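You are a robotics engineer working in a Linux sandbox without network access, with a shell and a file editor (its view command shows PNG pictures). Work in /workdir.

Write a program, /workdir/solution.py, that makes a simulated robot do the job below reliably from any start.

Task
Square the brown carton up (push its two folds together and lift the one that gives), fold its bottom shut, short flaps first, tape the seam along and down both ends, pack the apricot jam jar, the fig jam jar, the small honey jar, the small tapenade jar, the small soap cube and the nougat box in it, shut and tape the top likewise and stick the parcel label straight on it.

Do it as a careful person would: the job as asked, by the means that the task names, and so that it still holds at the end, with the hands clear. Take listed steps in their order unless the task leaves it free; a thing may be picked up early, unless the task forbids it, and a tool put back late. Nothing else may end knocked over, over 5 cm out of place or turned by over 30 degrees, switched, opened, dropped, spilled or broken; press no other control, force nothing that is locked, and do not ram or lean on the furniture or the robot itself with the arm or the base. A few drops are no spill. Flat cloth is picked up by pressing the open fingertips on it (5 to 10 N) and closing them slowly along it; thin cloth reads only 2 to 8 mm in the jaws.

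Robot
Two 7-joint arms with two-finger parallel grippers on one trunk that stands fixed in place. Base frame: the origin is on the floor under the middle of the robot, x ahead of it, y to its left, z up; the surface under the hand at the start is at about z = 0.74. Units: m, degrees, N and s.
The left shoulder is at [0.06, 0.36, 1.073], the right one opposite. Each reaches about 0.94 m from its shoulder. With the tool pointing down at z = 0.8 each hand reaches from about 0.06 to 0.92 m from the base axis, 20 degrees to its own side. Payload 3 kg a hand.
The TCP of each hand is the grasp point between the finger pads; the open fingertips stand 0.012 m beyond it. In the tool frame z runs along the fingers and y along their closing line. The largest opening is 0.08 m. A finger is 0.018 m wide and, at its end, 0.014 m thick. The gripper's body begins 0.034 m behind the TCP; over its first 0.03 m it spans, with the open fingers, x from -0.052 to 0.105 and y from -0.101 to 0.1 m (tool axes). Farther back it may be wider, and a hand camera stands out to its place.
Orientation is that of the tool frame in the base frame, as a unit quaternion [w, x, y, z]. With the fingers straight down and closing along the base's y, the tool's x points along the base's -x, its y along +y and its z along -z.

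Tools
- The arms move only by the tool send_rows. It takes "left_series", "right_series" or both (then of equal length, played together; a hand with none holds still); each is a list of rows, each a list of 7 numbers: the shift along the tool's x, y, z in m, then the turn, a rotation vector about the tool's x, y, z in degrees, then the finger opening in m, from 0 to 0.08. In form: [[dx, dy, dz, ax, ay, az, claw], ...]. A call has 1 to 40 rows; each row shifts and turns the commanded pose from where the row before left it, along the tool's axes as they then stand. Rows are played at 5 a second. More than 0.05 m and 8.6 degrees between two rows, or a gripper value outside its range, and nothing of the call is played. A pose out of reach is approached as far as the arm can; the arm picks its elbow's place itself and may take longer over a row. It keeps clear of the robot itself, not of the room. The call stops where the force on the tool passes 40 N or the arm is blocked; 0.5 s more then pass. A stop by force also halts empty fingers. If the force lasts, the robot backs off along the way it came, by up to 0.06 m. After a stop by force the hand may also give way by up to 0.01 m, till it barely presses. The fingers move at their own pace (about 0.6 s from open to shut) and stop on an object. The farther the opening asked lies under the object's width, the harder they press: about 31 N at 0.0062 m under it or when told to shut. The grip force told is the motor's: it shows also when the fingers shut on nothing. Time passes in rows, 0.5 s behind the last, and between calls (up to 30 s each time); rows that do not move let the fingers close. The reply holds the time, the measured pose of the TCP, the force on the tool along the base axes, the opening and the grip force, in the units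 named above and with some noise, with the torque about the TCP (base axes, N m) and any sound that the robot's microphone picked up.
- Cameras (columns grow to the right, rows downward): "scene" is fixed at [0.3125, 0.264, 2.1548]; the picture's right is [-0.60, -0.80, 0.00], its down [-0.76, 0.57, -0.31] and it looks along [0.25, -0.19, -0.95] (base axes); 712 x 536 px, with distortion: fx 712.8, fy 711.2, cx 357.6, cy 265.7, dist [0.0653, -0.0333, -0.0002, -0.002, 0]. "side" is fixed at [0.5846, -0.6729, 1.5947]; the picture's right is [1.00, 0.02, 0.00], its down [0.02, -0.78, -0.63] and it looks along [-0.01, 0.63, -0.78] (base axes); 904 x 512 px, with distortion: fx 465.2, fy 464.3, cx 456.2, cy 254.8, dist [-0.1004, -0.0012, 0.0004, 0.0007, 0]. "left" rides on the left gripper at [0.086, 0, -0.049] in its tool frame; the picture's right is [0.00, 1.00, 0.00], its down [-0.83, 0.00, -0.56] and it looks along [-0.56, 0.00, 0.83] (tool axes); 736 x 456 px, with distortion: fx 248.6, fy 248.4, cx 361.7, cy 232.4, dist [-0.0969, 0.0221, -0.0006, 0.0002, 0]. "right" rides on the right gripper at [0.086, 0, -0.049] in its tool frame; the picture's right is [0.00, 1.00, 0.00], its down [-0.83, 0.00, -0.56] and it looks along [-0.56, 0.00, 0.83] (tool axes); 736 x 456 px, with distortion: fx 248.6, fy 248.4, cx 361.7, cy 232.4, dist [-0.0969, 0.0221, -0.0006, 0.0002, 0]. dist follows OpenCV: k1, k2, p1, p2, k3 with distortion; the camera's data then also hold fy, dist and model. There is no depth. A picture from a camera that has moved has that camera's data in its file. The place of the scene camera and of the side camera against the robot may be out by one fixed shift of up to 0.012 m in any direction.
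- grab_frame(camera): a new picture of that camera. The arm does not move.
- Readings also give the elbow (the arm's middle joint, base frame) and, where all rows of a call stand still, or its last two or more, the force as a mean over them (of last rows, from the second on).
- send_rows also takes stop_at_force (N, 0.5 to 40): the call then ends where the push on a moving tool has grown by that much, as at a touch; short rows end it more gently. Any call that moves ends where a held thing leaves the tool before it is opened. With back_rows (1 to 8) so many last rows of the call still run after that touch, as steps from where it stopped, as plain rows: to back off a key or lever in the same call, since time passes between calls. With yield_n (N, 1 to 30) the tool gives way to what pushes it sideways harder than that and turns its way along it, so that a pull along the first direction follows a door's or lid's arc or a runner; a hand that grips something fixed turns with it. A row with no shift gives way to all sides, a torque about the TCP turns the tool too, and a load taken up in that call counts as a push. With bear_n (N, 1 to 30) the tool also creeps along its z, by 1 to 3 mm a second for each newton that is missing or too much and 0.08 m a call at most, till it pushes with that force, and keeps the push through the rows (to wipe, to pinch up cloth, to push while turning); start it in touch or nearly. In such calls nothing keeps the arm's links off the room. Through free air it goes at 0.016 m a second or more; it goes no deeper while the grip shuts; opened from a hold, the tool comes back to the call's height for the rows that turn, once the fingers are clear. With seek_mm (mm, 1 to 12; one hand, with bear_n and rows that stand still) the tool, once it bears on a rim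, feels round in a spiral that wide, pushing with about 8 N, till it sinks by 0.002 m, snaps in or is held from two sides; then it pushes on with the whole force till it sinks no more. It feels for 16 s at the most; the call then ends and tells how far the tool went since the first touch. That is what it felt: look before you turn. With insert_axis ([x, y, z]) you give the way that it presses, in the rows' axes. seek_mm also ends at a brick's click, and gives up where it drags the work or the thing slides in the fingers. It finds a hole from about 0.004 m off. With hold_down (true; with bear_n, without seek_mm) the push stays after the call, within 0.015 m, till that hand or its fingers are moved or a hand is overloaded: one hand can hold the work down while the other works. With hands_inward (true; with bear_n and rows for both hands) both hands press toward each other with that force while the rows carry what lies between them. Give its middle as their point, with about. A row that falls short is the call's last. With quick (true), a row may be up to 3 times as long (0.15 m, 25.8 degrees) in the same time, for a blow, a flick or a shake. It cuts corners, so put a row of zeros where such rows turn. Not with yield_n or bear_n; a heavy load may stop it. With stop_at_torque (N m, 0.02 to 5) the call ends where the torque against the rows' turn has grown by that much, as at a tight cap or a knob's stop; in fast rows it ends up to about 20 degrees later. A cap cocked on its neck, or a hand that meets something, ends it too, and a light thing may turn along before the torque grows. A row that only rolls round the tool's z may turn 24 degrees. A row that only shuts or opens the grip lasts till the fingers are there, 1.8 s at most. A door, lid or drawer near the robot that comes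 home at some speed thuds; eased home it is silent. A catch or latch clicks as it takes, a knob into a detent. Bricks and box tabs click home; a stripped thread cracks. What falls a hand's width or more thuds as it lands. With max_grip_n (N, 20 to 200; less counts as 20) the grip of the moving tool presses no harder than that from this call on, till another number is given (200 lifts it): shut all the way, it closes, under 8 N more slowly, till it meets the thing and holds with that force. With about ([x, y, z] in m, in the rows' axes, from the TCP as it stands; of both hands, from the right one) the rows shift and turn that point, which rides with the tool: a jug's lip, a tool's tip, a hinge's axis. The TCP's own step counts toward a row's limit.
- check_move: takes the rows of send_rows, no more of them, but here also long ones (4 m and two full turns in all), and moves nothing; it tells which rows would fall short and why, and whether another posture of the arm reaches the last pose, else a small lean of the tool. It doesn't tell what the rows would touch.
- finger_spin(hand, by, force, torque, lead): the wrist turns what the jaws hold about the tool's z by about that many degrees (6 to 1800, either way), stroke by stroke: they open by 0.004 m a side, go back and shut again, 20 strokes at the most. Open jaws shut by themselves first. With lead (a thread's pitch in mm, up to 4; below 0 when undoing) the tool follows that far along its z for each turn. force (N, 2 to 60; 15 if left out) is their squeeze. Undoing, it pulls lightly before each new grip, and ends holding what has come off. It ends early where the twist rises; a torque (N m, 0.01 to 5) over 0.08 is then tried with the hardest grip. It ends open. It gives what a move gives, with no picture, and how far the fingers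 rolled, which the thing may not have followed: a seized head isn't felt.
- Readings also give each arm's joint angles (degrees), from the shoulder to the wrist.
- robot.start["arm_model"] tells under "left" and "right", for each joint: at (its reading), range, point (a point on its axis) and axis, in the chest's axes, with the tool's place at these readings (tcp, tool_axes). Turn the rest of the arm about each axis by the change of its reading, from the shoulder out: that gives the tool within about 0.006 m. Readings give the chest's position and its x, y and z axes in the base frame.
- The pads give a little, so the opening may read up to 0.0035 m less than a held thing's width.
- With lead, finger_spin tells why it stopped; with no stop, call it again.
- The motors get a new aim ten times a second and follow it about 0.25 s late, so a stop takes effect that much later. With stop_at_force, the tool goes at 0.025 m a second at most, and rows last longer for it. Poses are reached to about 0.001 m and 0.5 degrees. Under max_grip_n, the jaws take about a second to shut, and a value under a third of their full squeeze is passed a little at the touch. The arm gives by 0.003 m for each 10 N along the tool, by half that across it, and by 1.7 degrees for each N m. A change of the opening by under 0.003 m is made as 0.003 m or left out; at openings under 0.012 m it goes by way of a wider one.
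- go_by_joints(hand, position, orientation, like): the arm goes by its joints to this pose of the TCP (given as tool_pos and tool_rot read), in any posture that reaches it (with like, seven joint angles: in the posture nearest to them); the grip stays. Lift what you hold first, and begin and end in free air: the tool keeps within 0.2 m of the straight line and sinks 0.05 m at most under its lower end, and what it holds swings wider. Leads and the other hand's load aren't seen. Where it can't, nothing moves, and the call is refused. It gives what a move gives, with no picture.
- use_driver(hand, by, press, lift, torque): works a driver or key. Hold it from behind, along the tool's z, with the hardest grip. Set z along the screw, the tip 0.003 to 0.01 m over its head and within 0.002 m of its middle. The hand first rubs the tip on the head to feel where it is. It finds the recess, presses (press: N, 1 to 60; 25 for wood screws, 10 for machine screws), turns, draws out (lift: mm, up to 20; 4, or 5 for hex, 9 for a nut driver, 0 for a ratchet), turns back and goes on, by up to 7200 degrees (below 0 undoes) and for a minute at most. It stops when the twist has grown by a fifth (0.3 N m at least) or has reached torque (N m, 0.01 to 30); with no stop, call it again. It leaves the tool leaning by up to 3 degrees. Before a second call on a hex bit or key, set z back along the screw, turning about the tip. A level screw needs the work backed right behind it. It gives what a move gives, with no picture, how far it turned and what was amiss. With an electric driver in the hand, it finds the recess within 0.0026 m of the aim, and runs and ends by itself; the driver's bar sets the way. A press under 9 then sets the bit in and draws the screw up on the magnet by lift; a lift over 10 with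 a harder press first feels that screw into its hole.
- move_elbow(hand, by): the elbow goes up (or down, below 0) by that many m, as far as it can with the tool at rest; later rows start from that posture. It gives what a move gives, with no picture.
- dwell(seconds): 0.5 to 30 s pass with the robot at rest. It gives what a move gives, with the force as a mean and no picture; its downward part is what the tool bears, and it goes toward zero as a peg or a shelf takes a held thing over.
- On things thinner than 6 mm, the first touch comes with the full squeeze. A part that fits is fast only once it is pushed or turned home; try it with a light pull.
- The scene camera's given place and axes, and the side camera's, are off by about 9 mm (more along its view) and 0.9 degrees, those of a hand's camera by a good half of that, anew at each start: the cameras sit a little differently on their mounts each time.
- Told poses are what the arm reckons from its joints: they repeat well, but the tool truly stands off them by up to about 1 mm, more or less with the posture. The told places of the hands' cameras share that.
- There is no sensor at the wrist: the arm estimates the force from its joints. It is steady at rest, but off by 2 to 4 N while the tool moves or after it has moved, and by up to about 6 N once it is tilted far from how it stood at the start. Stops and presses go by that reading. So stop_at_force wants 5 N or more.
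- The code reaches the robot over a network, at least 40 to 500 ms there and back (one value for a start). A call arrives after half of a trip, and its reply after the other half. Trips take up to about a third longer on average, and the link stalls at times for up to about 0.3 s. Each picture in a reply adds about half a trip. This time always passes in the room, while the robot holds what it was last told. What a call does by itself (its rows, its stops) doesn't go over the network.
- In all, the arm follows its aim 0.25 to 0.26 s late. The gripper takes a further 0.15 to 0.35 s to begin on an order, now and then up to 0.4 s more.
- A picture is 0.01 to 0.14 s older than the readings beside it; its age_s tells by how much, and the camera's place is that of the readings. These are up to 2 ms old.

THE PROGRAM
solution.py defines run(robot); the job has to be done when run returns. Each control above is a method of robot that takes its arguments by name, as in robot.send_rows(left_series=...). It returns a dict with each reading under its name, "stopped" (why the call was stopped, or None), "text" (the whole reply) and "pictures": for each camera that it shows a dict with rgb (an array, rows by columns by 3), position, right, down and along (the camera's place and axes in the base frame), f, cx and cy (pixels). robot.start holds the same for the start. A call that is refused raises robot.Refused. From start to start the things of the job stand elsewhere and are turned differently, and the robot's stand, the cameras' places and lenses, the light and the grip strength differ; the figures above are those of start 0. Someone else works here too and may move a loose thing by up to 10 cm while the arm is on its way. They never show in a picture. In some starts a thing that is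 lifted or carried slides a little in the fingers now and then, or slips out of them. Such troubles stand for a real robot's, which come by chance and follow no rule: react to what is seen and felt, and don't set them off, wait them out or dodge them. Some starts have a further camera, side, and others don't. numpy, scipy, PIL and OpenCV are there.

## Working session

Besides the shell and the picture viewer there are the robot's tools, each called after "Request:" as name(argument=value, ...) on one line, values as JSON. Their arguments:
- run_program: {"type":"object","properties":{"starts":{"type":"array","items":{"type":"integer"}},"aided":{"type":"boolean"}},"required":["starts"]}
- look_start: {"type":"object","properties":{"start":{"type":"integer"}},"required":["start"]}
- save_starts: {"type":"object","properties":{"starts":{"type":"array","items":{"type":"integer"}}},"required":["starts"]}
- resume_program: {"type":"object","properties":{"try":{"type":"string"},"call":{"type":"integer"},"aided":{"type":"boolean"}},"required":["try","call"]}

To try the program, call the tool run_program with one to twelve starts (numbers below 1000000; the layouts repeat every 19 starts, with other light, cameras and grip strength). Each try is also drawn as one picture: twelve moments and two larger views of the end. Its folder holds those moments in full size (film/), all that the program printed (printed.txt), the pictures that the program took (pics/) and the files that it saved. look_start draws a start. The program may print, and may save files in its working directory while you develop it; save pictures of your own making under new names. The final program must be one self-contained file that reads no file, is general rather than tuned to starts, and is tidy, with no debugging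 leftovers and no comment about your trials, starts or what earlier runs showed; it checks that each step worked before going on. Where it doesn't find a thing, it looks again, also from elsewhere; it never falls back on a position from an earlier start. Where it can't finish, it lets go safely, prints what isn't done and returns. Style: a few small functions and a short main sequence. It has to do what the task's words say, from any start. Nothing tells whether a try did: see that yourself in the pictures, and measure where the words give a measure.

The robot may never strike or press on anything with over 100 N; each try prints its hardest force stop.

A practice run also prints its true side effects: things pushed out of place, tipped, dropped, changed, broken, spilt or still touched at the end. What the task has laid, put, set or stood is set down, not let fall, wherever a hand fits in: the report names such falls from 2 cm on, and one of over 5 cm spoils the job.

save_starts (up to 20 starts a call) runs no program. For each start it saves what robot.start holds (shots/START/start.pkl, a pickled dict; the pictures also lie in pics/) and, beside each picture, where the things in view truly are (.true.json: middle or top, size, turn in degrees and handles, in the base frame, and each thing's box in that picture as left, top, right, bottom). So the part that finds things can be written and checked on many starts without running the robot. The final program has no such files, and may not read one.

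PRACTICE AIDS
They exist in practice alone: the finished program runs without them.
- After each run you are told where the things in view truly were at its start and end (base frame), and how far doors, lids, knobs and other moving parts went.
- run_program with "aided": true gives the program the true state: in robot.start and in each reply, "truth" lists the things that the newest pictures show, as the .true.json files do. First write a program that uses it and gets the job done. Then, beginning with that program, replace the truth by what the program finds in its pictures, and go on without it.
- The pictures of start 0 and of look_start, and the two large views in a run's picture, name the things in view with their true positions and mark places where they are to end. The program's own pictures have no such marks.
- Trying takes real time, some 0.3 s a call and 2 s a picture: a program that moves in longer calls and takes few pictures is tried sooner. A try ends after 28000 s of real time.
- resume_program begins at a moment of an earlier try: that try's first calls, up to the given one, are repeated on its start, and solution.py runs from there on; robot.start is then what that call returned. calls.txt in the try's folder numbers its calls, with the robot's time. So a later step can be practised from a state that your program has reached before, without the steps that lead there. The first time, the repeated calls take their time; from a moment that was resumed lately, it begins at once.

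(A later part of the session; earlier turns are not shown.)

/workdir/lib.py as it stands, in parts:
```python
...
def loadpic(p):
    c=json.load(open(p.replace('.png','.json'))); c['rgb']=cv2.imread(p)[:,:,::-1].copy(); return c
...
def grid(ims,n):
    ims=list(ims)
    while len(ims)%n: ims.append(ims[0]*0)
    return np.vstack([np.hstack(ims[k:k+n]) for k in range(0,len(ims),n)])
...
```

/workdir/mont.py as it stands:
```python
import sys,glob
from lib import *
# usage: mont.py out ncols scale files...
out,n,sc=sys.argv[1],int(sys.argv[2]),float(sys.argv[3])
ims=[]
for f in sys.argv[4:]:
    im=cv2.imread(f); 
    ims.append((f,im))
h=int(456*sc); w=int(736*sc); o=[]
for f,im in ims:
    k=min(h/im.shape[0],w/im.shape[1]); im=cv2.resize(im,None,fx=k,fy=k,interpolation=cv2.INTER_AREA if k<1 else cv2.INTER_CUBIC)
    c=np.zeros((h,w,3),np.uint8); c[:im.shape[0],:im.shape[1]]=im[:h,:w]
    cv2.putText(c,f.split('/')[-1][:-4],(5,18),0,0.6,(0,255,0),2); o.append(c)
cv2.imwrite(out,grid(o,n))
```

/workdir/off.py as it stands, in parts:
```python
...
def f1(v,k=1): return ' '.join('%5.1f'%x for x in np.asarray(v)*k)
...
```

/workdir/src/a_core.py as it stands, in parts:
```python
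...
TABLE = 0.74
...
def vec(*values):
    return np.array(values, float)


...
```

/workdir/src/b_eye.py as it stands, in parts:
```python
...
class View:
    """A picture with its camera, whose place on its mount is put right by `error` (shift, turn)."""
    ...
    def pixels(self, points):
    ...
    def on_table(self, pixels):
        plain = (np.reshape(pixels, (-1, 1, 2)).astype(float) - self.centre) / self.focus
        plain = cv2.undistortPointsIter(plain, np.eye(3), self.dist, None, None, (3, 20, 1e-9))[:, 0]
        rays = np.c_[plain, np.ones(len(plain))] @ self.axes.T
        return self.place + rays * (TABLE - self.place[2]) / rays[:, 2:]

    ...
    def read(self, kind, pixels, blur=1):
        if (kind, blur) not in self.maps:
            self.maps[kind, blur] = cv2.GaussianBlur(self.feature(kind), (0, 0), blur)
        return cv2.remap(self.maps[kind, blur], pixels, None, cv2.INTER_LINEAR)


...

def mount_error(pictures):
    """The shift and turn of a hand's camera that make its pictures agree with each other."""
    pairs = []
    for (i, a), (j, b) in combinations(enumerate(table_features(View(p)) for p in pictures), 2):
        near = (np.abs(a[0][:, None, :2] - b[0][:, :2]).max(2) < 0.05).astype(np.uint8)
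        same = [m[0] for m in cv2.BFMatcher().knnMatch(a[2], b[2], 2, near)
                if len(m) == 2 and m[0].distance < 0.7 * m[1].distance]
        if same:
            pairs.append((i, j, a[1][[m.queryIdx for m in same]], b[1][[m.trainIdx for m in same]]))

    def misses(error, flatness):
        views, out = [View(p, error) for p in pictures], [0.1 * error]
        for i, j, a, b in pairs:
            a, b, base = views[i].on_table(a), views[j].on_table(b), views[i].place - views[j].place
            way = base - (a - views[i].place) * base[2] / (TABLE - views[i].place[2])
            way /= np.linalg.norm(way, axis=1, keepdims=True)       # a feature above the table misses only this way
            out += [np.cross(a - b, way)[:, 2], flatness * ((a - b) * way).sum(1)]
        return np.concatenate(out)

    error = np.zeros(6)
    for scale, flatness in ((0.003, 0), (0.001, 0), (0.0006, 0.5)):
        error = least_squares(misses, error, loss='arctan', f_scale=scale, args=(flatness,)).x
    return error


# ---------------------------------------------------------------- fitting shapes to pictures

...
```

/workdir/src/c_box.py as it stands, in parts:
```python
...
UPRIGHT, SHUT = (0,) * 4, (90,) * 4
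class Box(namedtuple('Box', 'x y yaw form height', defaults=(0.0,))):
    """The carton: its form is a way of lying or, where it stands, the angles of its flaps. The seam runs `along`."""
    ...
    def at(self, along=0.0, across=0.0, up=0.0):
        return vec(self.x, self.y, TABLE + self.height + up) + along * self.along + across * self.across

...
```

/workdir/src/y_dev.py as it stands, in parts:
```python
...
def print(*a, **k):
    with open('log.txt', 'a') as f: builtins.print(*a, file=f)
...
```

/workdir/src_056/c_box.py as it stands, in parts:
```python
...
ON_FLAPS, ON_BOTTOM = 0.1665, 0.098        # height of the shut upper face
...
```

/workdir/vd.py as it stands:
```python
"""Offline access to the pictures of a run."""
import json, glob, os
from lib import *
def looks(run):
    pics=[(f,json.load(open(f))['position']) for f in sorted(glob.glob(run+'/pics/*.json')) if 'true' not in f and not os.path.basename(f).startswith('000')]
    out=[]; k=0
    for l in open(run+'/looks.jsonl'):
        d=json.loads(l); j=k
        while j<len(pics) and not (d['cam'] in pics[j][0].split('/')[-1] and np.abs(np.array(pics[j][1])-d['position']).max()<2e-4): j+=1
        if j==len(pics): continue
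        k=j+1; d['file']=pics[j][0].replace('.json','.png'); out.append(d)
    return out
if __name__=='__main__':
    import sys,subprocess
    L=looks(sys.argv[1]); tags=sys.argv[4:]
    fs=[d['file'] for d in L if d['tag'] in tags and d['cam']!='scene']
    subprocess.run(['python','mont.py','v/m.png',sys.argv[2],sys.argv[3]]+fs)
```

```bash
cd /workdir && for s in 38 39 41 46 50 52 54 56; do echo "058 $s: $(grep -aE '^#[0-9]+ (held|right) ' runs/058_start$s/log.txt | head -2 | sed -E 's/ q [-0-9,]*//g; s/\|r.*\| th/th/; s/ t90//; s/[LR]B:(90|89|88)//g' | tr '\n' ' ' | cut -c1-200)"; done; for s in 38 39 41 44 46 47 50 52 54 56; do echo "059 $s: $(grep -aE 'fold_long_flaps' runs/059_start$s/log.txt | sed -n '1,3p' | sed -E 's/fold_long_flaps//; s/\|r [-0-9,]* / /; s/\|l [-0-9,]* / /; s/[LR]B:[0-9]*//g; s/FB:-2.//; s/  */ /g' | sed -E '1s/.*in/in/' | tr '\n' ' ' | cut -c1-200)"; done; for s in 38 39 41 44 46 47 50 52 54 56; do python - $s <<'EOF'
import sys,re,numpy as np
t=open(f'runs/059_start{sys.argv[1]}/log.txt').read()
o=[]
for pat in ('apricot jam jar','tape gun','label'):
    m=re.findall(r'find '+pat+r' (-?\d+),(-?\d+),\S+ n\d true (-?\d+),(-?\d+),.*?\[([\d.]+)',t)
    for k in m[:2]: a=np.array(k,float); o.append('%s %d,%d (%.2f)'%(pat[:3],a[0]-a[2],a[1]-a[3],a[4]))
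m=re.findall(r'see_carton (-?\d+),(-?\d+),\S+ \(90, 90, 90, 90\).*in (-?\d+),(-?\d+),.*?\[([\d.]+)',t)
for k in m[:2]: a=np.array(k,float); o.append('shut %d,%d (%.2f)'%(a[0]-a[2],a[1]-a[3],a[4]))
print(sys.argv[1],' | '.join(o))
EOF
done
```

```text
058 38: #80 held |l 620,-8,918 e 0,-0,1 F -1,1,3 th 87 BB:-26 FB:-27 LB:91  in 610,-19,900 y180 #81 right |l 620,-8,918 e 0,0,2 F -0,1,2 th 87 BB:52 FB:-27   in 609,-17,900 y180 
058 39: #80 held |l 614,-17,918 e 0,0,2 F 1,1,2 th 87 BB:-26 FB:-26   in 604,-28,900 y180 #81 right |l 614,-17,918 e 0,0,1 F -1,2,2 th 88 BB:51 FB:-26   in 603,-22,900 y180 
058 41: #80 held |l 617,-35,918 e 1,0,1 F 1,1,4 th 87 BB:-26 FB:-26   in 606,-46,900 y-180 #81 right |l 617,-35,918 e 1,1,1 F 2,1,3 th 88 BB:54 FB:-26   in 606,-43,900 y-180 
058 46: #72 held |l 615,8,918 e 1,0,1 F 1,1,4 th 87 BB:-26 FB:-26   in 605,-4,900 y180 #73 right |l 614,8,918 e 1,0,1 F 0,2,4 th 87 BB:60 FB:-26   in 604,-4,900 y180 
058 50: 
058 52: #79 held |l 613,60,918 e 0,-0,1 F -1,0,5 th 87 BB:-27 FB:-26   in 603,48,900 y-180 #80 right |l 613,60,918 e 0,0,1 F -2,-0,4 th 87 BB:52 FB:-26   in 603,54,900 y-179 
058 54: 
058 56: 
059 38: in 614,-16,900 y178 #87 e 1,-1,2 F 1,2,3 | th 87 BB:-26 in 602,-15,900 y179 #88 e 1,3,4 F 0,-2,10 | th 90 BB:53 in 599,-8,900 y176 
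059 39: in 613,-27,900 y178 #97 e 1,-0,2 F 0,1,3 | th 88 BB:-27 in 614,-27,900 y178 #98 e 0,2,3 F -0,-1,9 | th 88 BB:59 in 614,-27,900 y178 
059 41: in 611,-46,900 y178 #88 e 1,0,2 F 1,-0,2 | th 87 BB:-26 in 609,-46,900 y178 #89 e -1,4,3 F -2,-1,10 | th 87 BB:60 in 609,-44,900 y178 
059 44: in 614,-78,900 y177 #88 e -1,0,1 F 0,0,5 | th 87 BB:-26 in 625,-79,900 y176 #89 e 0,2,4 F -0,-0,10 | th 87 BB:54 in 627,-75,900 y177 
059 46: in 614,-6,900 y178 #96 e 0,0,1 F -3,-0,4 | th 88 BB:-26 in 613,-5,900 y178 #97 e 1,4,3 F 4,-1,7 | th 88 BB:58 in 613,-5,900 y178 
059 47: in 614,-17,900 y178 #86 e 1,-0,2 F -0,-0,2 | th 88 BB:-27 in 614,-17,900 y178 #87 e 0,3,2 F -1,-1,10 | th 87 BB:56 in 615,-13,900 y179 
059 50: in 611,-34,900 y178 #88 e 0,-0,1 F 0,-1,4 | th 87 BB:-26 in 599,-31,900 y179 #89 e 0,3,4 F 0,-3,8 | th 90 BB:51 in 596,-23,900 y176 
059 52: in 614,48,900 y177 #90 e -0,0,1 F -1,0,4 | th 88 BB:-27 in 612,49,900 y177 #91 e 0,3,2 F -1,0,8 | th 88 BB:60 in 612,50,900 y177 
059 54: in 614,-17,900 y178 #85 e 2,-1,1 F 1,0,5 | th 89 BB:-26 in 603,-17,900 y178 #86 e -0,-0,-0 F -1,-2,1 | th 92 BB:20 in 599,9,900 y178 
059 56: in 614,-78,900 y178 #97 e 0,-0,1 F 0,2,2 | th 88 BB:-27 in 615,-78,900 y178 #98 e -1,3,2 F -1,0,8 | th 88 BB:58 in 615,-78,900 y178 
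38 apr 0,0 (0.79) | tap 1,1 (0.89) | tap 0,1 (0.91) | lab 0,1 (0.95) | shut 0,2 (0.46) | shut 1,1 (0.48)
39 apr -3,0 (0.66) | tap 1,-1 (0.93) | tap 1,-1 (0.93) | lab 0,-1 (0.50) | shut 0,1 (0.44)
41 apr -1,1 (0.88) | apr -1,1 (0.88) | tap -2,2 (0.87) | tap -1,1 (0.86) | lab -1,2 (0.50) | lab -1,2 (0.93) | shut -1,2 (0.40) | shut -2,1 (0.47)
44 apr 0,0 (0.86) | tap 0,5 (0.63) | tap -5,1 (0.69) | lab -1,8 (0.45) | shut -9,-3 (0.39)
46 apr 1,1 (0.76) | tap 1,-1 (0.94) | tap 1,-1 (0.94) | lab 0,-1 (0.94) | shut -2,2 (0.46) | shut -2,0 (0.47)
47 apr 1,1 (0.93) | apr 1,0 (0.90) | tap 1,1 (0.87) | tap 1,0 (0.91) | lab 0,-1 (0.92) | lab 0,-1 (0.94) | shut 0,1 (0.45) | shut 0,0 (0.49)
50 apr 1,0 (0.80) | apr 0,0 (0.86) | tap 3,1 (0.81) | tap 2,0 (0.87) | lab 0,0 (0.44) | lab 0,0 (0.92) | shut 0,1 (0.45) | shut 1,-1 (0.47)
52 apr -3,-1 (0.71) | tap 1,-1 (0.83) | tap 1,-1 (0.83) | lab 0,-1 (0.86) | shut -1,1 (0.44)
54 apr -1,-1 (0.84) | tap 1,-1 (0.87) | lab 0,-1 (0.94)
56 apr -1,0 (0.82) | apr 0,0 (0.86) | tap 2,2 (0.83) | tap 1,2 (0.89) | lab 2,1 (0.42) | lab 0,1 (0.93) | shut -2,3 (0.44) | shut -2,1 (0.47)
```

```bash
cd /workdir && cat t_cal2.py | head -40; python - <<'EOF'
from off import *
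run='runs/059_start44'; L=looks(run)
P=[d for d in L if d['tag']=='calibrate' and d['cam']=='right']
import subprocess
subprocess.run(['python','mont.py','v/m.png','3','0.55']+[d['file'] for d in P])
print([d['err'] for d in L if d['tag']=='find' and d['cam']=='right'][0])
EOF
```

```text
exec(open('off.py').read()); exec(open('/tmp/b_eye_x.py').read())
A=[]
for run in RUNS:
    L=looks(run); i=[d['tag'] for d in L].index('flat'); tr=tflat(L,i)
    for h in HANDS:
        P=[loadpic(d['file']) for d in L[:i+2] if d['cam']==h]
        es=mount_error(P[:5]); row=[]; ERR[run,h]=es[-1]
        for e in es:
            r=[]
            for p in P:
                v=View(p,e); px=v.pixels(placed(borders(flat_panels()).mean(1),tr))[0]
                if ((px>0)&(px<(736,300))).all(1).mean()<0.85: continue
                q,m=fit_panels([v],flat_panels(),tr,(0.008,0.008,1e-3)); r.append(q[:2]-tr[:2])
            row.append(np.sqrt((np.array(r)**2).sum(1).mean())*1e3)
        A.append(row); print(run[5:],h[0],len(r),f1(row),f1(es[3][:3],1e3),f1(es[5][:3],1e3))
print(f1(np.mean(A,0)),f1(np.max(A,0)))
pickle.dump(ERR,open('err.pkl','wb'))
[0.0009943840348592323, -0.004652461618574422, 0.011156964322544831, 0.002067286059033242, -0.014757804685055236, 0.003093692120788739]
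```

View /workdir/v/m.png

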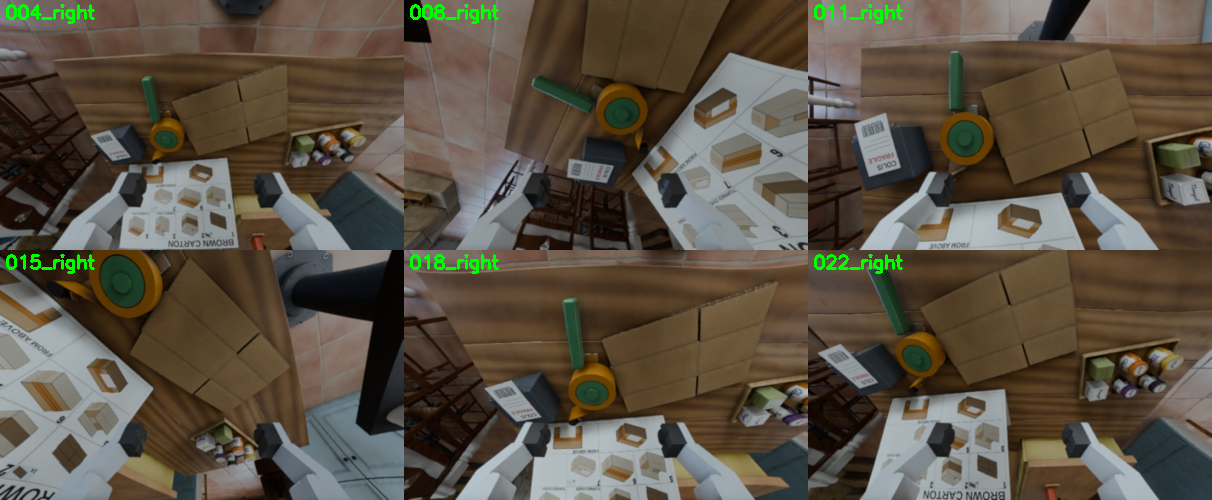

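```bash
cd /workdir && cat > t_cal3.py <<'EOF'
from off import *
import inspect
src=open('src/b_eye.py').read(); a=src.index('def mount_error'); b=src.index('# ---------------------------------------------------------------- fitting')
exec(src[a:b].replace('def mount_error','def me2').replace("    error = np.zeros(6)\n","    error = np.zeros(6); es=[]\n").replace("args=(flatness,)).x","args=(flatness,)).x; es.append(error)").replace("return error","return es,pairs"))
for s,h in ((44,'right'),(39,'left'),(52,'left'),(50,'right'),(47,'right'),(47,'left')):
    L=looks(f'runs/059_start{s}'); P=[loadpic(d['file']) for d in L if d['tag']=='calibrate' and d['cam']==h]
    es,pairs=me2(P); print(s,h,' '.join('%d%d:%d'%(i,j,len(a)) for i,j,a,b in pairs))
    for e in es[1:]:
        V=[View(p,e) for p in P]; H=[]
        for i,j,a,b in pairs:
            A,Bb=V[i].on_table(a),V[j].on_table(b); da=(V[i].place-A)/(V[i].place[2]-TABLE); db=(V[j].place-Bb)/(V[j].place[2]-TABLE); w=(da-db)[:,:2]; d=(Bb-A)[:,:2]
            ok=np.abs(np.cross(np.c_[d,0*d[:,0]],np.c_[w,0*d[:,0]])[:,2])/np.linalg.norm(w,axis=1)<0.001
            H+=list(((w*d).sum(1)/(w*w).sum(1))[ok])
        print('  ',f1(e[:3],1e3),f1(np.degrees(e[3:])),len(H),np.histogram(np.array(H)*1e3,np.r_[np.arange(-12,21,2),100])[0])
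EOF
python t_cal3.py
```

```text
44 right 01:56 02:56 03:53 04:101 05:61 12:101 13:107 14:77 15:88 23:131 24:96 25:107 34:108 35:108 45:78
     1.4   1.3   2.6   0.1  -0.9   0.2 439 [  1   4   3   4   4   8   8  13  15  25  39  71  42  15   5   3 167]
     1.0  -4.7  11.2   0.1  -0.8   0.2 368 [  5   8   6  16  21  28  46  22   9   4  14  10   8   5   3   3 136]
39 left 01:75 02:73 03:99 04:151 05:106 12:159 13:220 14:99 15:114 23:173 24:127 25:130 34:124 35:126 45:100
     0.5   3.6   6.1   0.4   0.3   0.0 628 [  3   3   7  11  18  23  22  17  10  16   8   7   8   4   5   5 414]
     0.5   3.3   6.0   0.4   0.3   0.0 627 [  4   4   5   9  19  25  19  24  10  18   7   9   5   5   3  11 402]
52 left 01:91 02:95 03:107 04:176 05:142 12:145 13:144 14:123 15:160 23:183 24:153 25:146 34:119 35:147 45:182
    -0.8   3.0  -9.3  -0.3   0.5  -0.0 706 [  2   6   2   5  13  20  19  20  28  20  40  23  20  13   7   1 440]
    -0.3   2.9  -8.9  -0.3   0.5  -0.1 696 [  3   6   2  10  15  24  18  20  31  16  41  26  24   7   6   2 412]
50 right 01:122 02:85 03:104 04:210 05:146 12:201 13:224 14:184 15:201 23:220 24:177 25:202 34:190 35:150 45:184
     6.9  -1.6  -5.5  -0.1   0.0   0.1 807 [  2   0   2   2   4  11  12  16  10  23  34  37  30   9  10   5 576]
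     7.1  -1.7  -5.0  -0.1  -0.0   0.1 798 [  2   0   2   2   4  10  13  17  10  21  42  31  26   9  10   6 569]
47 right 01:88 02:75 03:70 04:161 05:131 12:176 13:101 14:154 15:170 23:145 24:110 25:168 34:88 35:130 45:119
     2.4  -2.2  -0.5  -0.1   0.3  -0.1 754 [  0   1   1   1   6  17  13   6  10   7  17  59  30  12   9  10 536]
     2.5  -2.2  -0.6  -0.1   0.3  -0.1 752 [  0   1   1   1   6  17  14   4   9   9  19  58  33  11   7   9 536]
47 left 01:77 02:85 03:93 04:194 05:126 12:129 13:125 14:113 15:124 23:165 24:140 25:124 34:120 35:139 45:112
    -4.0  -0.5  -2.2   0.3  -0.1  -0.5 866 [  3   2   4   4  12  26  25  11  25  33  43  50  23  11  12   2 561]
    -3.9  -0.5  -2.0   0.3  -0.1  -0.5 866 [  3   3   2   6  13  25  21  12  27  32  43  48  22  14  10   4 562]
```

```bash
cd /workdir && python - <<'EOF'
from vd import looks
import subprocess
fs=[]
L=looks('runs/059_start52'); i=[k for k,d in enumerate(L) if d['call']>105 and d['tag']=='find'][0]; fs+=[L[i]['file']]+[d['file'] for d in L if d['tag']=='abort' and d['cam']=='scene']
for d in L[i:]:
    if 'green tape gun' in d['truth']: print(d['call'],d['truth']['green tape gun'])
for s in (38,46):
    L=looks(f'runs/059_start{s}'); fs+=[d['file'] for d in L if d['tag'] in('is_taped',)][:1]
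subprocess.run(['python','mont.py','v/m.png','2','0.8']+fs)
EOF
grep -a -A3 "take_gun.*STOP" runs/059_start52/log.txt | cut -c1-250; grep -a "find tape\|STOP" runs/059_start38/log.txt | cut -c1-120;  grep -aE "^#(3[5-8]) " runs/059_start46/log.txt runs/059_start56/log.txt | cut -c1-170
```

```text
#105 take_gun |r 656,-110,957 e -71,71,-32 F -2,-0,-2 w 0.0 | th 89 BB:88 FB:87 LB:90 RB:90 in 608,50,900 y177 STOP stopped in row 19 (right hand): the held thing left the tool; the commanded pose is now th
Trouble: stopped in row 19 (right hand): the held thing left the tool; the commanded pose is now the measured one
#106 let_go |r 655,-110,957 e -0,0,0 F -2,-0,-2 | th 89 BB:88 FB:87 LB:90 RB:90 in 608,50,900 y177
#107 let_go |r 667,-140,1072 e -0,0,-0 F -1,0,-2 | th 89 BB:88 FB:87 LB:90 RB:90 in 608,50,900 y177
   > 23 find tape gun 607,-290,-5 n0 true 606,-291,769 y-6 t0 [0.89, 0.31] 4s
   > 98 find tape gun 606,-290,-5 n0 true 606,-291,769 y-6 t0 [0.91, 0.35] 6s
#102 take_gun |r 580,-242,886 e -146,52,-103 F 1,0,-0 w 0.0 | th 91 BB:87 FB:87 LB:90 RB:90 in 596,-7,900 y177 STOP stop
   > 106 find tape gun 607,-253,-20 n0 true 607,-253,769 y-21 t0 [0.9, 0.34] 6s
   > 145 find tape gun 608,-290,-4 n0 true 607,-291,769 y-5 t0 [0.91, 0.35] 6s
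runs/059_start46/log.txt:#35 slide_flat |l 744,213,855 e -0,0,0 F -2,1,-1 |r 520,-94,855 e -0,0,-1 F 0,-0,1 | th 2  in 640,142,813 y-126
runs/059_start46/log.txt:#36 slide_flat |l 744,213,755 e -0,-0,-0 F -2,-0,-1 |r 520,-94,754 e 1,0,-1 F -1,0,4 | th 2  in 640,142,813 y-126 STOP stopped in row 5 (right ha
runs/059_start46/log.txt:#37 let_go |l 744,213,755 e 0,0,0 F -2,-0,-1 | th 2  in 640,142,813 y-126
runs/059_start46/log.txt:#38 let_go |l 738,207,884 e -0,1,-1 F -2,-0,-0 | th 2  in 640,142,813 y-126
runs/059_start56/log.txt:#36 slide_flat |l 557,67,855 e 0,1,-1 F 1,-0,-2 |r 569,-313,856 e 0,0,0 F -1,0,-0 | th 2  in 519,-54,813 y-88
runs/059_start56/log.txt:#37 slide_flat |l 556,66,797 e -1,-0,42 F 2,-0,-1 |r 571,-313,800 e 2,1,44 F -1,0,2 | th 2  in 519,-54,813 y-88 STOP stopped in row 5 (right hand
runs/059_start56/log.txt:#38 let_go |l 556,66,798 e 1,0,1 F 1,0,-1 | th 2  in 519,-54,813 y-88
```

View /workdir/v/m.png

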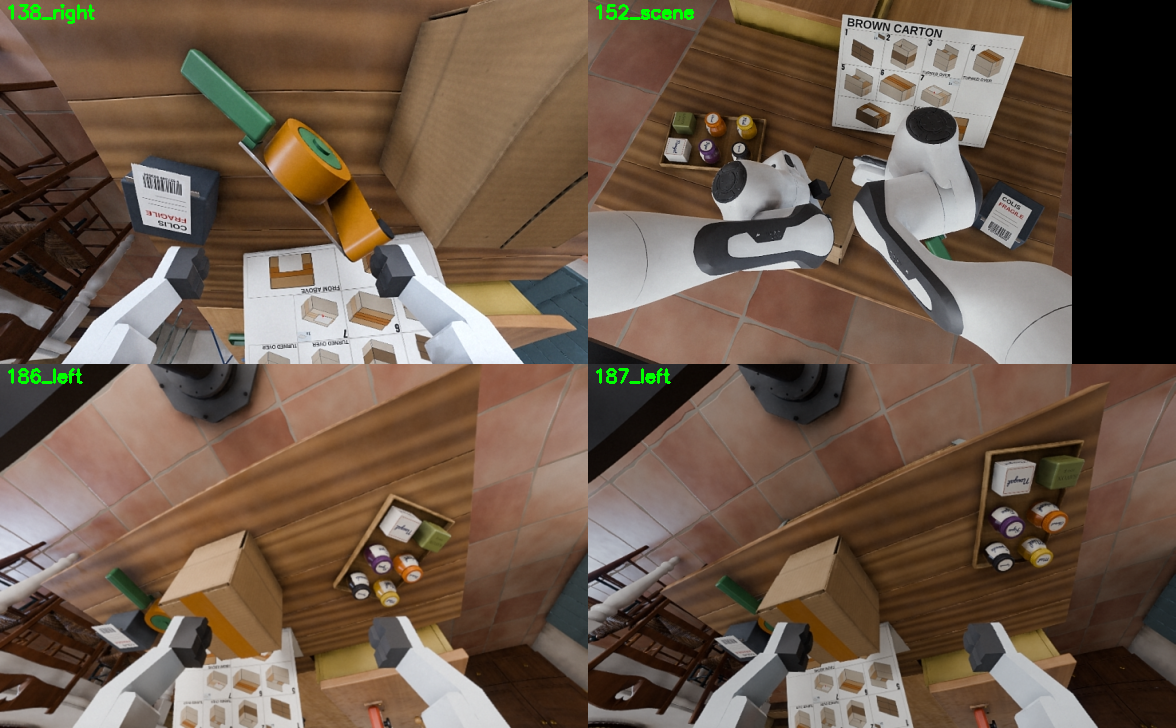

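```bash
cd /workdir && python - <<'EOF'
from off import *
exec(open('src/c_box.py').read())
ims=[]
for s in (38,46,41,47,50,56):
    L=looks(f'runs/059_start{s}'); k=[i for i,d in enumerate(L) if d['tag']=='is_taped'][0]; d=L[k]; t=[e['truth']['brown carton inside'] for e in L[:k+1] if 'brown carton inside' in e['truth']][-1]
    b=Box(*t['top'][:2],(t['yaw']+90)%180-90,SHUT,ON_FLAPS); v=View(loadpic(d['file']),vec(*d['err']))
    c=v.pixels(b.at(-0.08,0,-0.02)).astype(int); ims.append(cv2.resize(v.rgb[c[1]-55:c[1]+55,c[0]-70:c[0]+70,::-1],None,fx=3,fy=3,interpolation=cv2.INTER_CUBIC))
cv2.imwrite('v/m.png',grid(ims,3))
EOF
f(){ sed -e 's/[BFLR][BT]:\(90\|89\) //g; s/th 90 //; s/rip, //g; s/ roll//;s/NOTE//' | cut -c1-110; }; for s in 38 46 47; do echo == $s; grep -a " roll \| run_tape " runs/059_start$s/log.txt | f | awk '/run_tape/{n++} n==1' | head -14; done
```

```text
== 38
#123 run_tape |l 580,54,922 e 1,-1,5 F -1,-0,-2 | th 91 in 595,-8,900 y177
#124 |r 387,6,1060 e 21,-1,10 F 2,1,6 w 22.0 | th 91 in 595,-8,900 y177  ['rip']
#125 |r 367,8,1049 e 0,-0,0 F -1,-1,4 w 22.0 | th 91 in 595,-8,900 y177  ['rip']
#126 |r 290,12,973 e 0,-0,-0 F 2,-0,-2 w 22.0 | th 91 in 595,-8,900 y177
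#127 |r 296,12,973 e 1,0,-0 F 0,-0,-3 w 22.0 | th 91 in 595,-8,900 y177
#128 |r 302,11,972 e -0,0,-1 F 1,0,-2 w 22.0 | th 91 in 595,-8,900 y177
#129 |r 304,12,972 e -0,0,-1 F 1,-1,-4 w 22.0 | th 91 in 595,-8,900 y177
#130 |r 306,12,972 e -0,1,-1 F 1,-0,-2 w 22.0 | th 91 in 596,-8,900 y177
#131 |r 308,11,973 e -0,0,-0 F 1,-1,-4 w 22.0 | th 91 in 598,-8,900 y177
#132 |r 310,11,972 e -0,0,-1 F 0,-1,-2 w 22.0 | th 91 in 600,-8,900 y176
#133 |r 311,11,972 e -1,0,-1 F 0,-1,-2 w 22.0 | th 91 in 600,-8,900 y176
#134 |r 313,11,926 e 1,0,-1 F 1,-2,-1 w 22.0 | th 91 in 602,-8,900 y176
#135 |r 405,6,1026 e -0,0,-0 F 0,-1,-4 w 22.0 | th 91 in 606,-8,900 y176
#136 |r 382,-124,1044 e -0,-0,-0 F -1,-1,-2 w 22.0 | th 91 in 606,-8,900 y176  ['snap']
== 46
#125 run_tape |l 591,57,922 e 1,1,4 F -2,-2,8 | in 609,-5,900 y178
#126 |r 400,6,1058 e 21,0,11 F 5,-1,5 w 22.0 | in 609,-4,900 y178  ['rip']
#127 |r 379,6,1048 e -0,1,1 F 5,-1,1 w 22.0 | in 609,-4,900 y178  ['rip']
#128 |r 303,9,972 e 0,1,-1 F 5,-2,-4 w 21.9 | in 609,-4,900 y178
#129 |r 308,9,973 e 0,1,0 F 3,-1,-6 w 21.9 | in 609,-4,900 y178
#130 |r 314,9,972 e -1,1,-0 F 3,-1,-5 w 21.9 | in 609,-4,900 y178
#131 |r 317,8,972 e -0,1,-1 F 3,-2,-4 w 21.9 | in 609,-4,900 y178
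#132 |r 319,9,973 e -0,1,-0 F 1,-2,-5 w 21.9 | in 609,-4,900 y178
#133 |r 320,9,973 e -1,1,0 F -1,-1,-4 w 21.9 | in 610,-4,900 y178
#134 |r 321,8,972 e -1,1,-1 F -0,-1,-4 w 21.9 | in 611,-4,900 y178
#135 |r 322,8,972 e -1,1,-0 F -0,-1,-4 w 21.9 | in 612,-4,900 y179
#136 |r 322,8,972 e -2,1,-0 F -0,-1,-4 w 21.9 | in 612,-4,900 y179
#137 |r 325,9,926 e 0,1,-1 F -0,-2,-3 w 21.9 | in 614,-4,900 y179
#138 |r 417,5,1027 e -0,1,0 F 0,-2,-5 w 21.9 | in 617,-4,900 y180  ['snap']
== 47
#113 run_tape |l 591,48,922 e 1,0,4 F -2,-1,7 | FT:2 in 608,-13,900 y179
#114 |r 401,-5,1061 e 22,1,11 F 1,1,8 w 21.9 | FT:2 in 608,-13,900 y179  ['rip']
#115 |r 380,-5,1051 e 1,1,0 F 1,-1,4 w 21.9 | FT:2 in 608,-13,900 y179  ['rip']
#116 |r 304,-3,972 e 1,2,-1 F 0,1,-1 w 21.9 | FT:2 in 608,-13,900 y179
#117 |r 309,-3,972 e 1,1,-1 F 0,0,-1 w 21.9 | FT:2 in 608,-13,900 y179
#118 |r 316,-3,972 e 1,2,-1 F -2,0,-2 w 21.9 | FT:2 in 608,-13,900 y179
#119 |r 318,-3,972 e 0,2,-1 F -2,1,-2 w 21.9 | FT:2 in 608,-13,900 y179
#120 |r 319,-3,972 e -1,2,-1 F -6,1,-2 w 21.9 | FT:2 in 609,-13,900 y179  ['rip']
#121 |r 320,-2,971 e -0,2,-2 F -7,0,-0 w 21.9 | FT:2 in 610,-12,900 y179
#122 |r 323,-3,925 e 1,2,-2 F -6,0,0 w 21.9 | in 613,-10,900 y-179  ['rip']
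#123 |r 415,-5,1025 e 0,2,-1 F -3,2,0 w 21.9 | in 616,-7,900 y-176  ['snap']
#124 |r 396,-136,1043 e 0,1,-1 F 1,-0,-1 w 21.9 | in 615,-7,900 y-176
#338 |r 768,-19,964 e -1,3,-1 F -0,-0,0 w 21.9 | in 571,-22,747 y0
#339 |r 762,-19,965 e -1,3,-1 F 1,2,-1 w 21.9 | in 571,-22,747 y0
```

View /workdir/v/m.png

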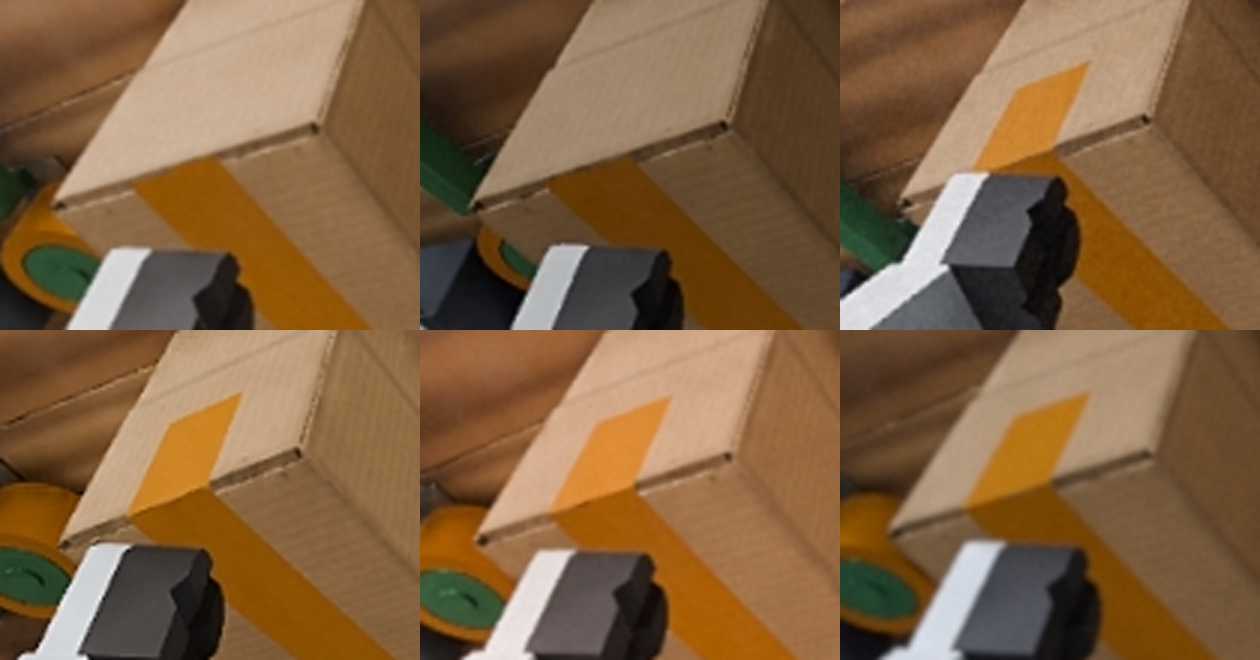

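```bash
cd /workdir && for s in 46 56; do grep -aE "find tape|see_carton.*flat|slide_flat|drag_flat" runs/059_start$s/log.txt | sed -e 's/| th 2//; s/STOP.*/STOP/' | cut -c1-130 | head -16; done; f(){ sed -e 's/.*|r //; s/w 2[0-9.]* .*in/in/;s/NOTE//' | cut -c1-70; }; for s in 38 41 46 47 50 56; do echo "== $s $(grep -a " roll " runs/059_start$s/log.txt | sed -n '2,9p' | sed -E 's/.*F (-?[0-9]+),.*in ([0-9]+),.*y-?[0-9]+/\1N@\2/; s/NOTE//' | tr '\n' ' ')"; done; cat kin.py | head -30
```

```text
   > 23 find tape gun 636,-243,5 n0 true 635,-242,769 y4 t0 [0.94, 0.3] 6s
   > 26 see_carton 639,70,-126 flat   in 646,152,813 y-126 [0.53] 3s
#28 drag_flat |l 638,70,768 e -0,-0,-0 F -1,-1,-1   in 646,152,813 y-126
#29 drag_flat |l 634,61,763 e 4,1,8 F 4,6,15   in 642,143,813 y-126
#30 drag_flat |l 630,60,854 e -0,-0,-1 F -0,1,-2   in 640,142,813 y-126
   > 34 see_carton 632,60,-126 flat   in 640,142,813 y-126 [0.54, 0.54] 5s
#35 slide_flat |l 744,213,855 e -0,0,0 F -2,1,-1 |r 520,-94,855 e -0,0,-1 F 0,-0,1   in 640,142,813 y-126
#36 slide_flat |l 744,213,755 e -0,-0,-0 F -2,-0,-1 |r 520,-94,754 e 1,0,-1 F -1,0,4   in 640,142,813 y-126 STOP
   > 44 see_carton 632,61,-126 flat   in 640,142,813 y-126 [0.17, 0.53] 3s
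#45 slide_flat |l 743,214,855 e -0,0,-0 F -1,-0,-2 |r 520,-93,856 e 0,1,1 F 1,-1,1   in 640,142,813 y-126
#46 slide_flat |l 743,213,755 e -0,-0,-0 F -1,-1,-1 |r 520,-93,756 e 0,1,0 F 1,-0,-0   in 640,142,813 y-126
#47 slide_flat |l 736,204,756 e 1,1,0 F 2,4,-2 |r 528,-83,756 e -1,-1,-0 F -2,-4,-0   in 639,142,813 y-126
#48 slide_flat |l 570,232,756 e -0,1,0 F 1,6,-0 |r 571,-123,755 e 1,-1,-0 F 1,-4,1   in 529,125,813 y-90
   > 107 find tape gun 636,-243,5 n0 true 635,-242,769 y4 t0 [0.94, 0.33] 6s
   > 148 find tape gun 637,-239,6 n0 true 636,-239,769 y4 t0 [0.91, 0.34] 6s
   > 23 find tape gun 592,-376,10 n0 true 590,-378,769 y8 t0 [0.83, 0.2] 6s
   > 28 see_carton 614,-133,-89 flat   in 570,-64,813 y-89 [0.57] 3s
#30 drag_flat |r 614,-134,768 e 1,-1,-1 F -1,-0,-2   in 570,-64,813 y-89
#31 drag_flat |r 566,-123,763 e 6,-0,8 F 5,-2,16   in 522,-54,813 y-88
#32 drag_flat |r 561,-122,855 e 1,1,-1 F -2,-0,-1   in 519,-54,813 y-88
   > 35 see_carton 563,-123,-88 flat   in 519,-54,813 y-88 [0.58, 0.58] 5s
#36 slide_flat |l 557,67,855 e 0,1,-1 F 1,-0,-2 |r 569,-313,856 e 0,0,0 F -1,0,-0   in 519,-54,813 y-88
#37 slide_flat |l 556,66,797 e -1,-0,42 F 2,-0,-1 |r 571,-313,800 e 2,1,44 F -1,0,2   in 519,-54,813 y-88 STOP
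   > 44 see_carton 563,-123,-88 flat   in 519,-54,813 y-88 [0.24, 0.57] 3s
#45 slide_flat |l 558,66,857 e 2,-0,2 F 1,0,-1 |r 568,-314,855 e -0,-0,-0 F -2,-0,-1   in 519,-54,813 y-88
#46 slide_flat |l 558,67,756 e 1,1,1 F 0,-1,-1 |r 569,-313,755 e -0,0,-0 F -2,0,1   in 519,-54,813 y-88
#47 slide_flat |l 558,53,756 e 1,1,1 F 1,3,-1 |r 568,-300,755 e -0,-1,-0 F -2,-2,2   in 519,-54,813 y-88
#48 slide_flat |l 571,54,757 e 1,1,1 F 0,3,0 |r 570,-299,755 e -0,-1,-0 F -1,-2,2   in 528,-52,813 y-90
   > 108 find tape gun 593,-386,2 n0 true 592,-388,769 y1 t0 [0.89, 0.26] 5s
   > 145 find tape gun 594,-383,3 n0 true 594,-384,769 y2 t0 [0.9, 0.24] 6s
   > 302 find tape gun 595,-383,3 n0 true 594,-384,769 y2 t0 [0.9, 0.25] 8s
== 38 1N@596 1N@596 3N@595 6N@595 5N@595 6N@594  ['rip'] 0N@595 2N@595 
== 41 -1N@604 2N@604 3N@604 4N@604 3N@603  ['rip'] -0N@603 -1N@604  ['rip'] -0N@604 
== 46 4N@610 5N@610 8N@610 9N@610 10N@609 7N@609  ['rip'] 5N@609 5N@609 
== 47 -1N@609 2N@609 4N@609 4N@608 4N@608 4N@608  ['rip'] 0N@608 0N@608 
== 50 -0N@594 -0N@594 4N@593 2N@593 4N@593  ['rip'] 4N@593  ['rip, rip'] 0N@593 -0N@593 
== 56 -0N@611 -1N@611 3N@611 4N@611 4N@610 6N@610  ['rip'] -1N@610 1N@610 
import numpy as np, pickle
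from base import *
_m = pickle.load(open('shots/0/start.pkl','rb'))['arm_model']
CH = V(0,0,1.073)
def _rod(a, t):
    K = np.array([[0,-a[2],a[1]],[a[2],0,-a[0]],[-a[1],a[0],0]]); return np.eye(3)+np.sin(t)*K+(1-np.cos(t))*K@K
def fk(h, q):
    m = _m[h]; R = np.eye(3); t = CH.copy(); ax=[]; pt=[]
    for i in range(7):
        a = unit(m['axis'][i]); p = np.array(m['point'][i]); ax.append(R@a); pt.append(R@p+t)
        Ri = _rod(a, np.radians(q[i]-m['at'][i])); t = t + R@(p-Ri@p); R = R@Ri
    return R@np.array(m['tcp'])+t, R@np.array(m['tool_axes']).T, np.array(ax), np.array(pt)
def ik(h, p, R, q0, it=60, centre=0.05):
    lim = np.array(_m[h]['range']); q = np.array(q0, float); mid = lim.mean(1); half=(lim[:,1]-lim[:,0])/2
    for k in range(it):
        P, Q, ax, pt = fk(h, q)
        e = np.r_[p-P, 0.3*Rot.from_matrix(R@Q.T).as_rotvec()]
        J = np.vstack([np.cross(ax, P-pt).T, 0.3*ax.T])
        Ji = J.T@np.linalg.inv(J@J.T+1e-4*np.eye(6))
        s=(q-mid)/half
        dq = Ji@e + (np.eye(7)-Ji@J)@(-centre*(s**5*4+0.2*s))*(k<it-8)
        dq *= min(1, 0.3/np.abs(dq).max()); q = np.clip(q+np.degrees(dq), lim[:,0], lim[:,1])
    return q, np.linalg.norm(e)
def margin(h,q):
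    lim = np.array(_m[h]['range']); return np.minimum(q-lim[:,0], lim[:,1]-q).min()
def postures(h,p,R,n=20):
    lim = np.array(_m[h]['range']); rng=np.random.default_rng(0); out=[]
    for i in range(n):
        q0=rng.uniform(lim[:,0],lim[:,1]); q0[:3]=rng.uniform(-50,50,3)
        q,e=ik(h,p,R,q0,150)
```

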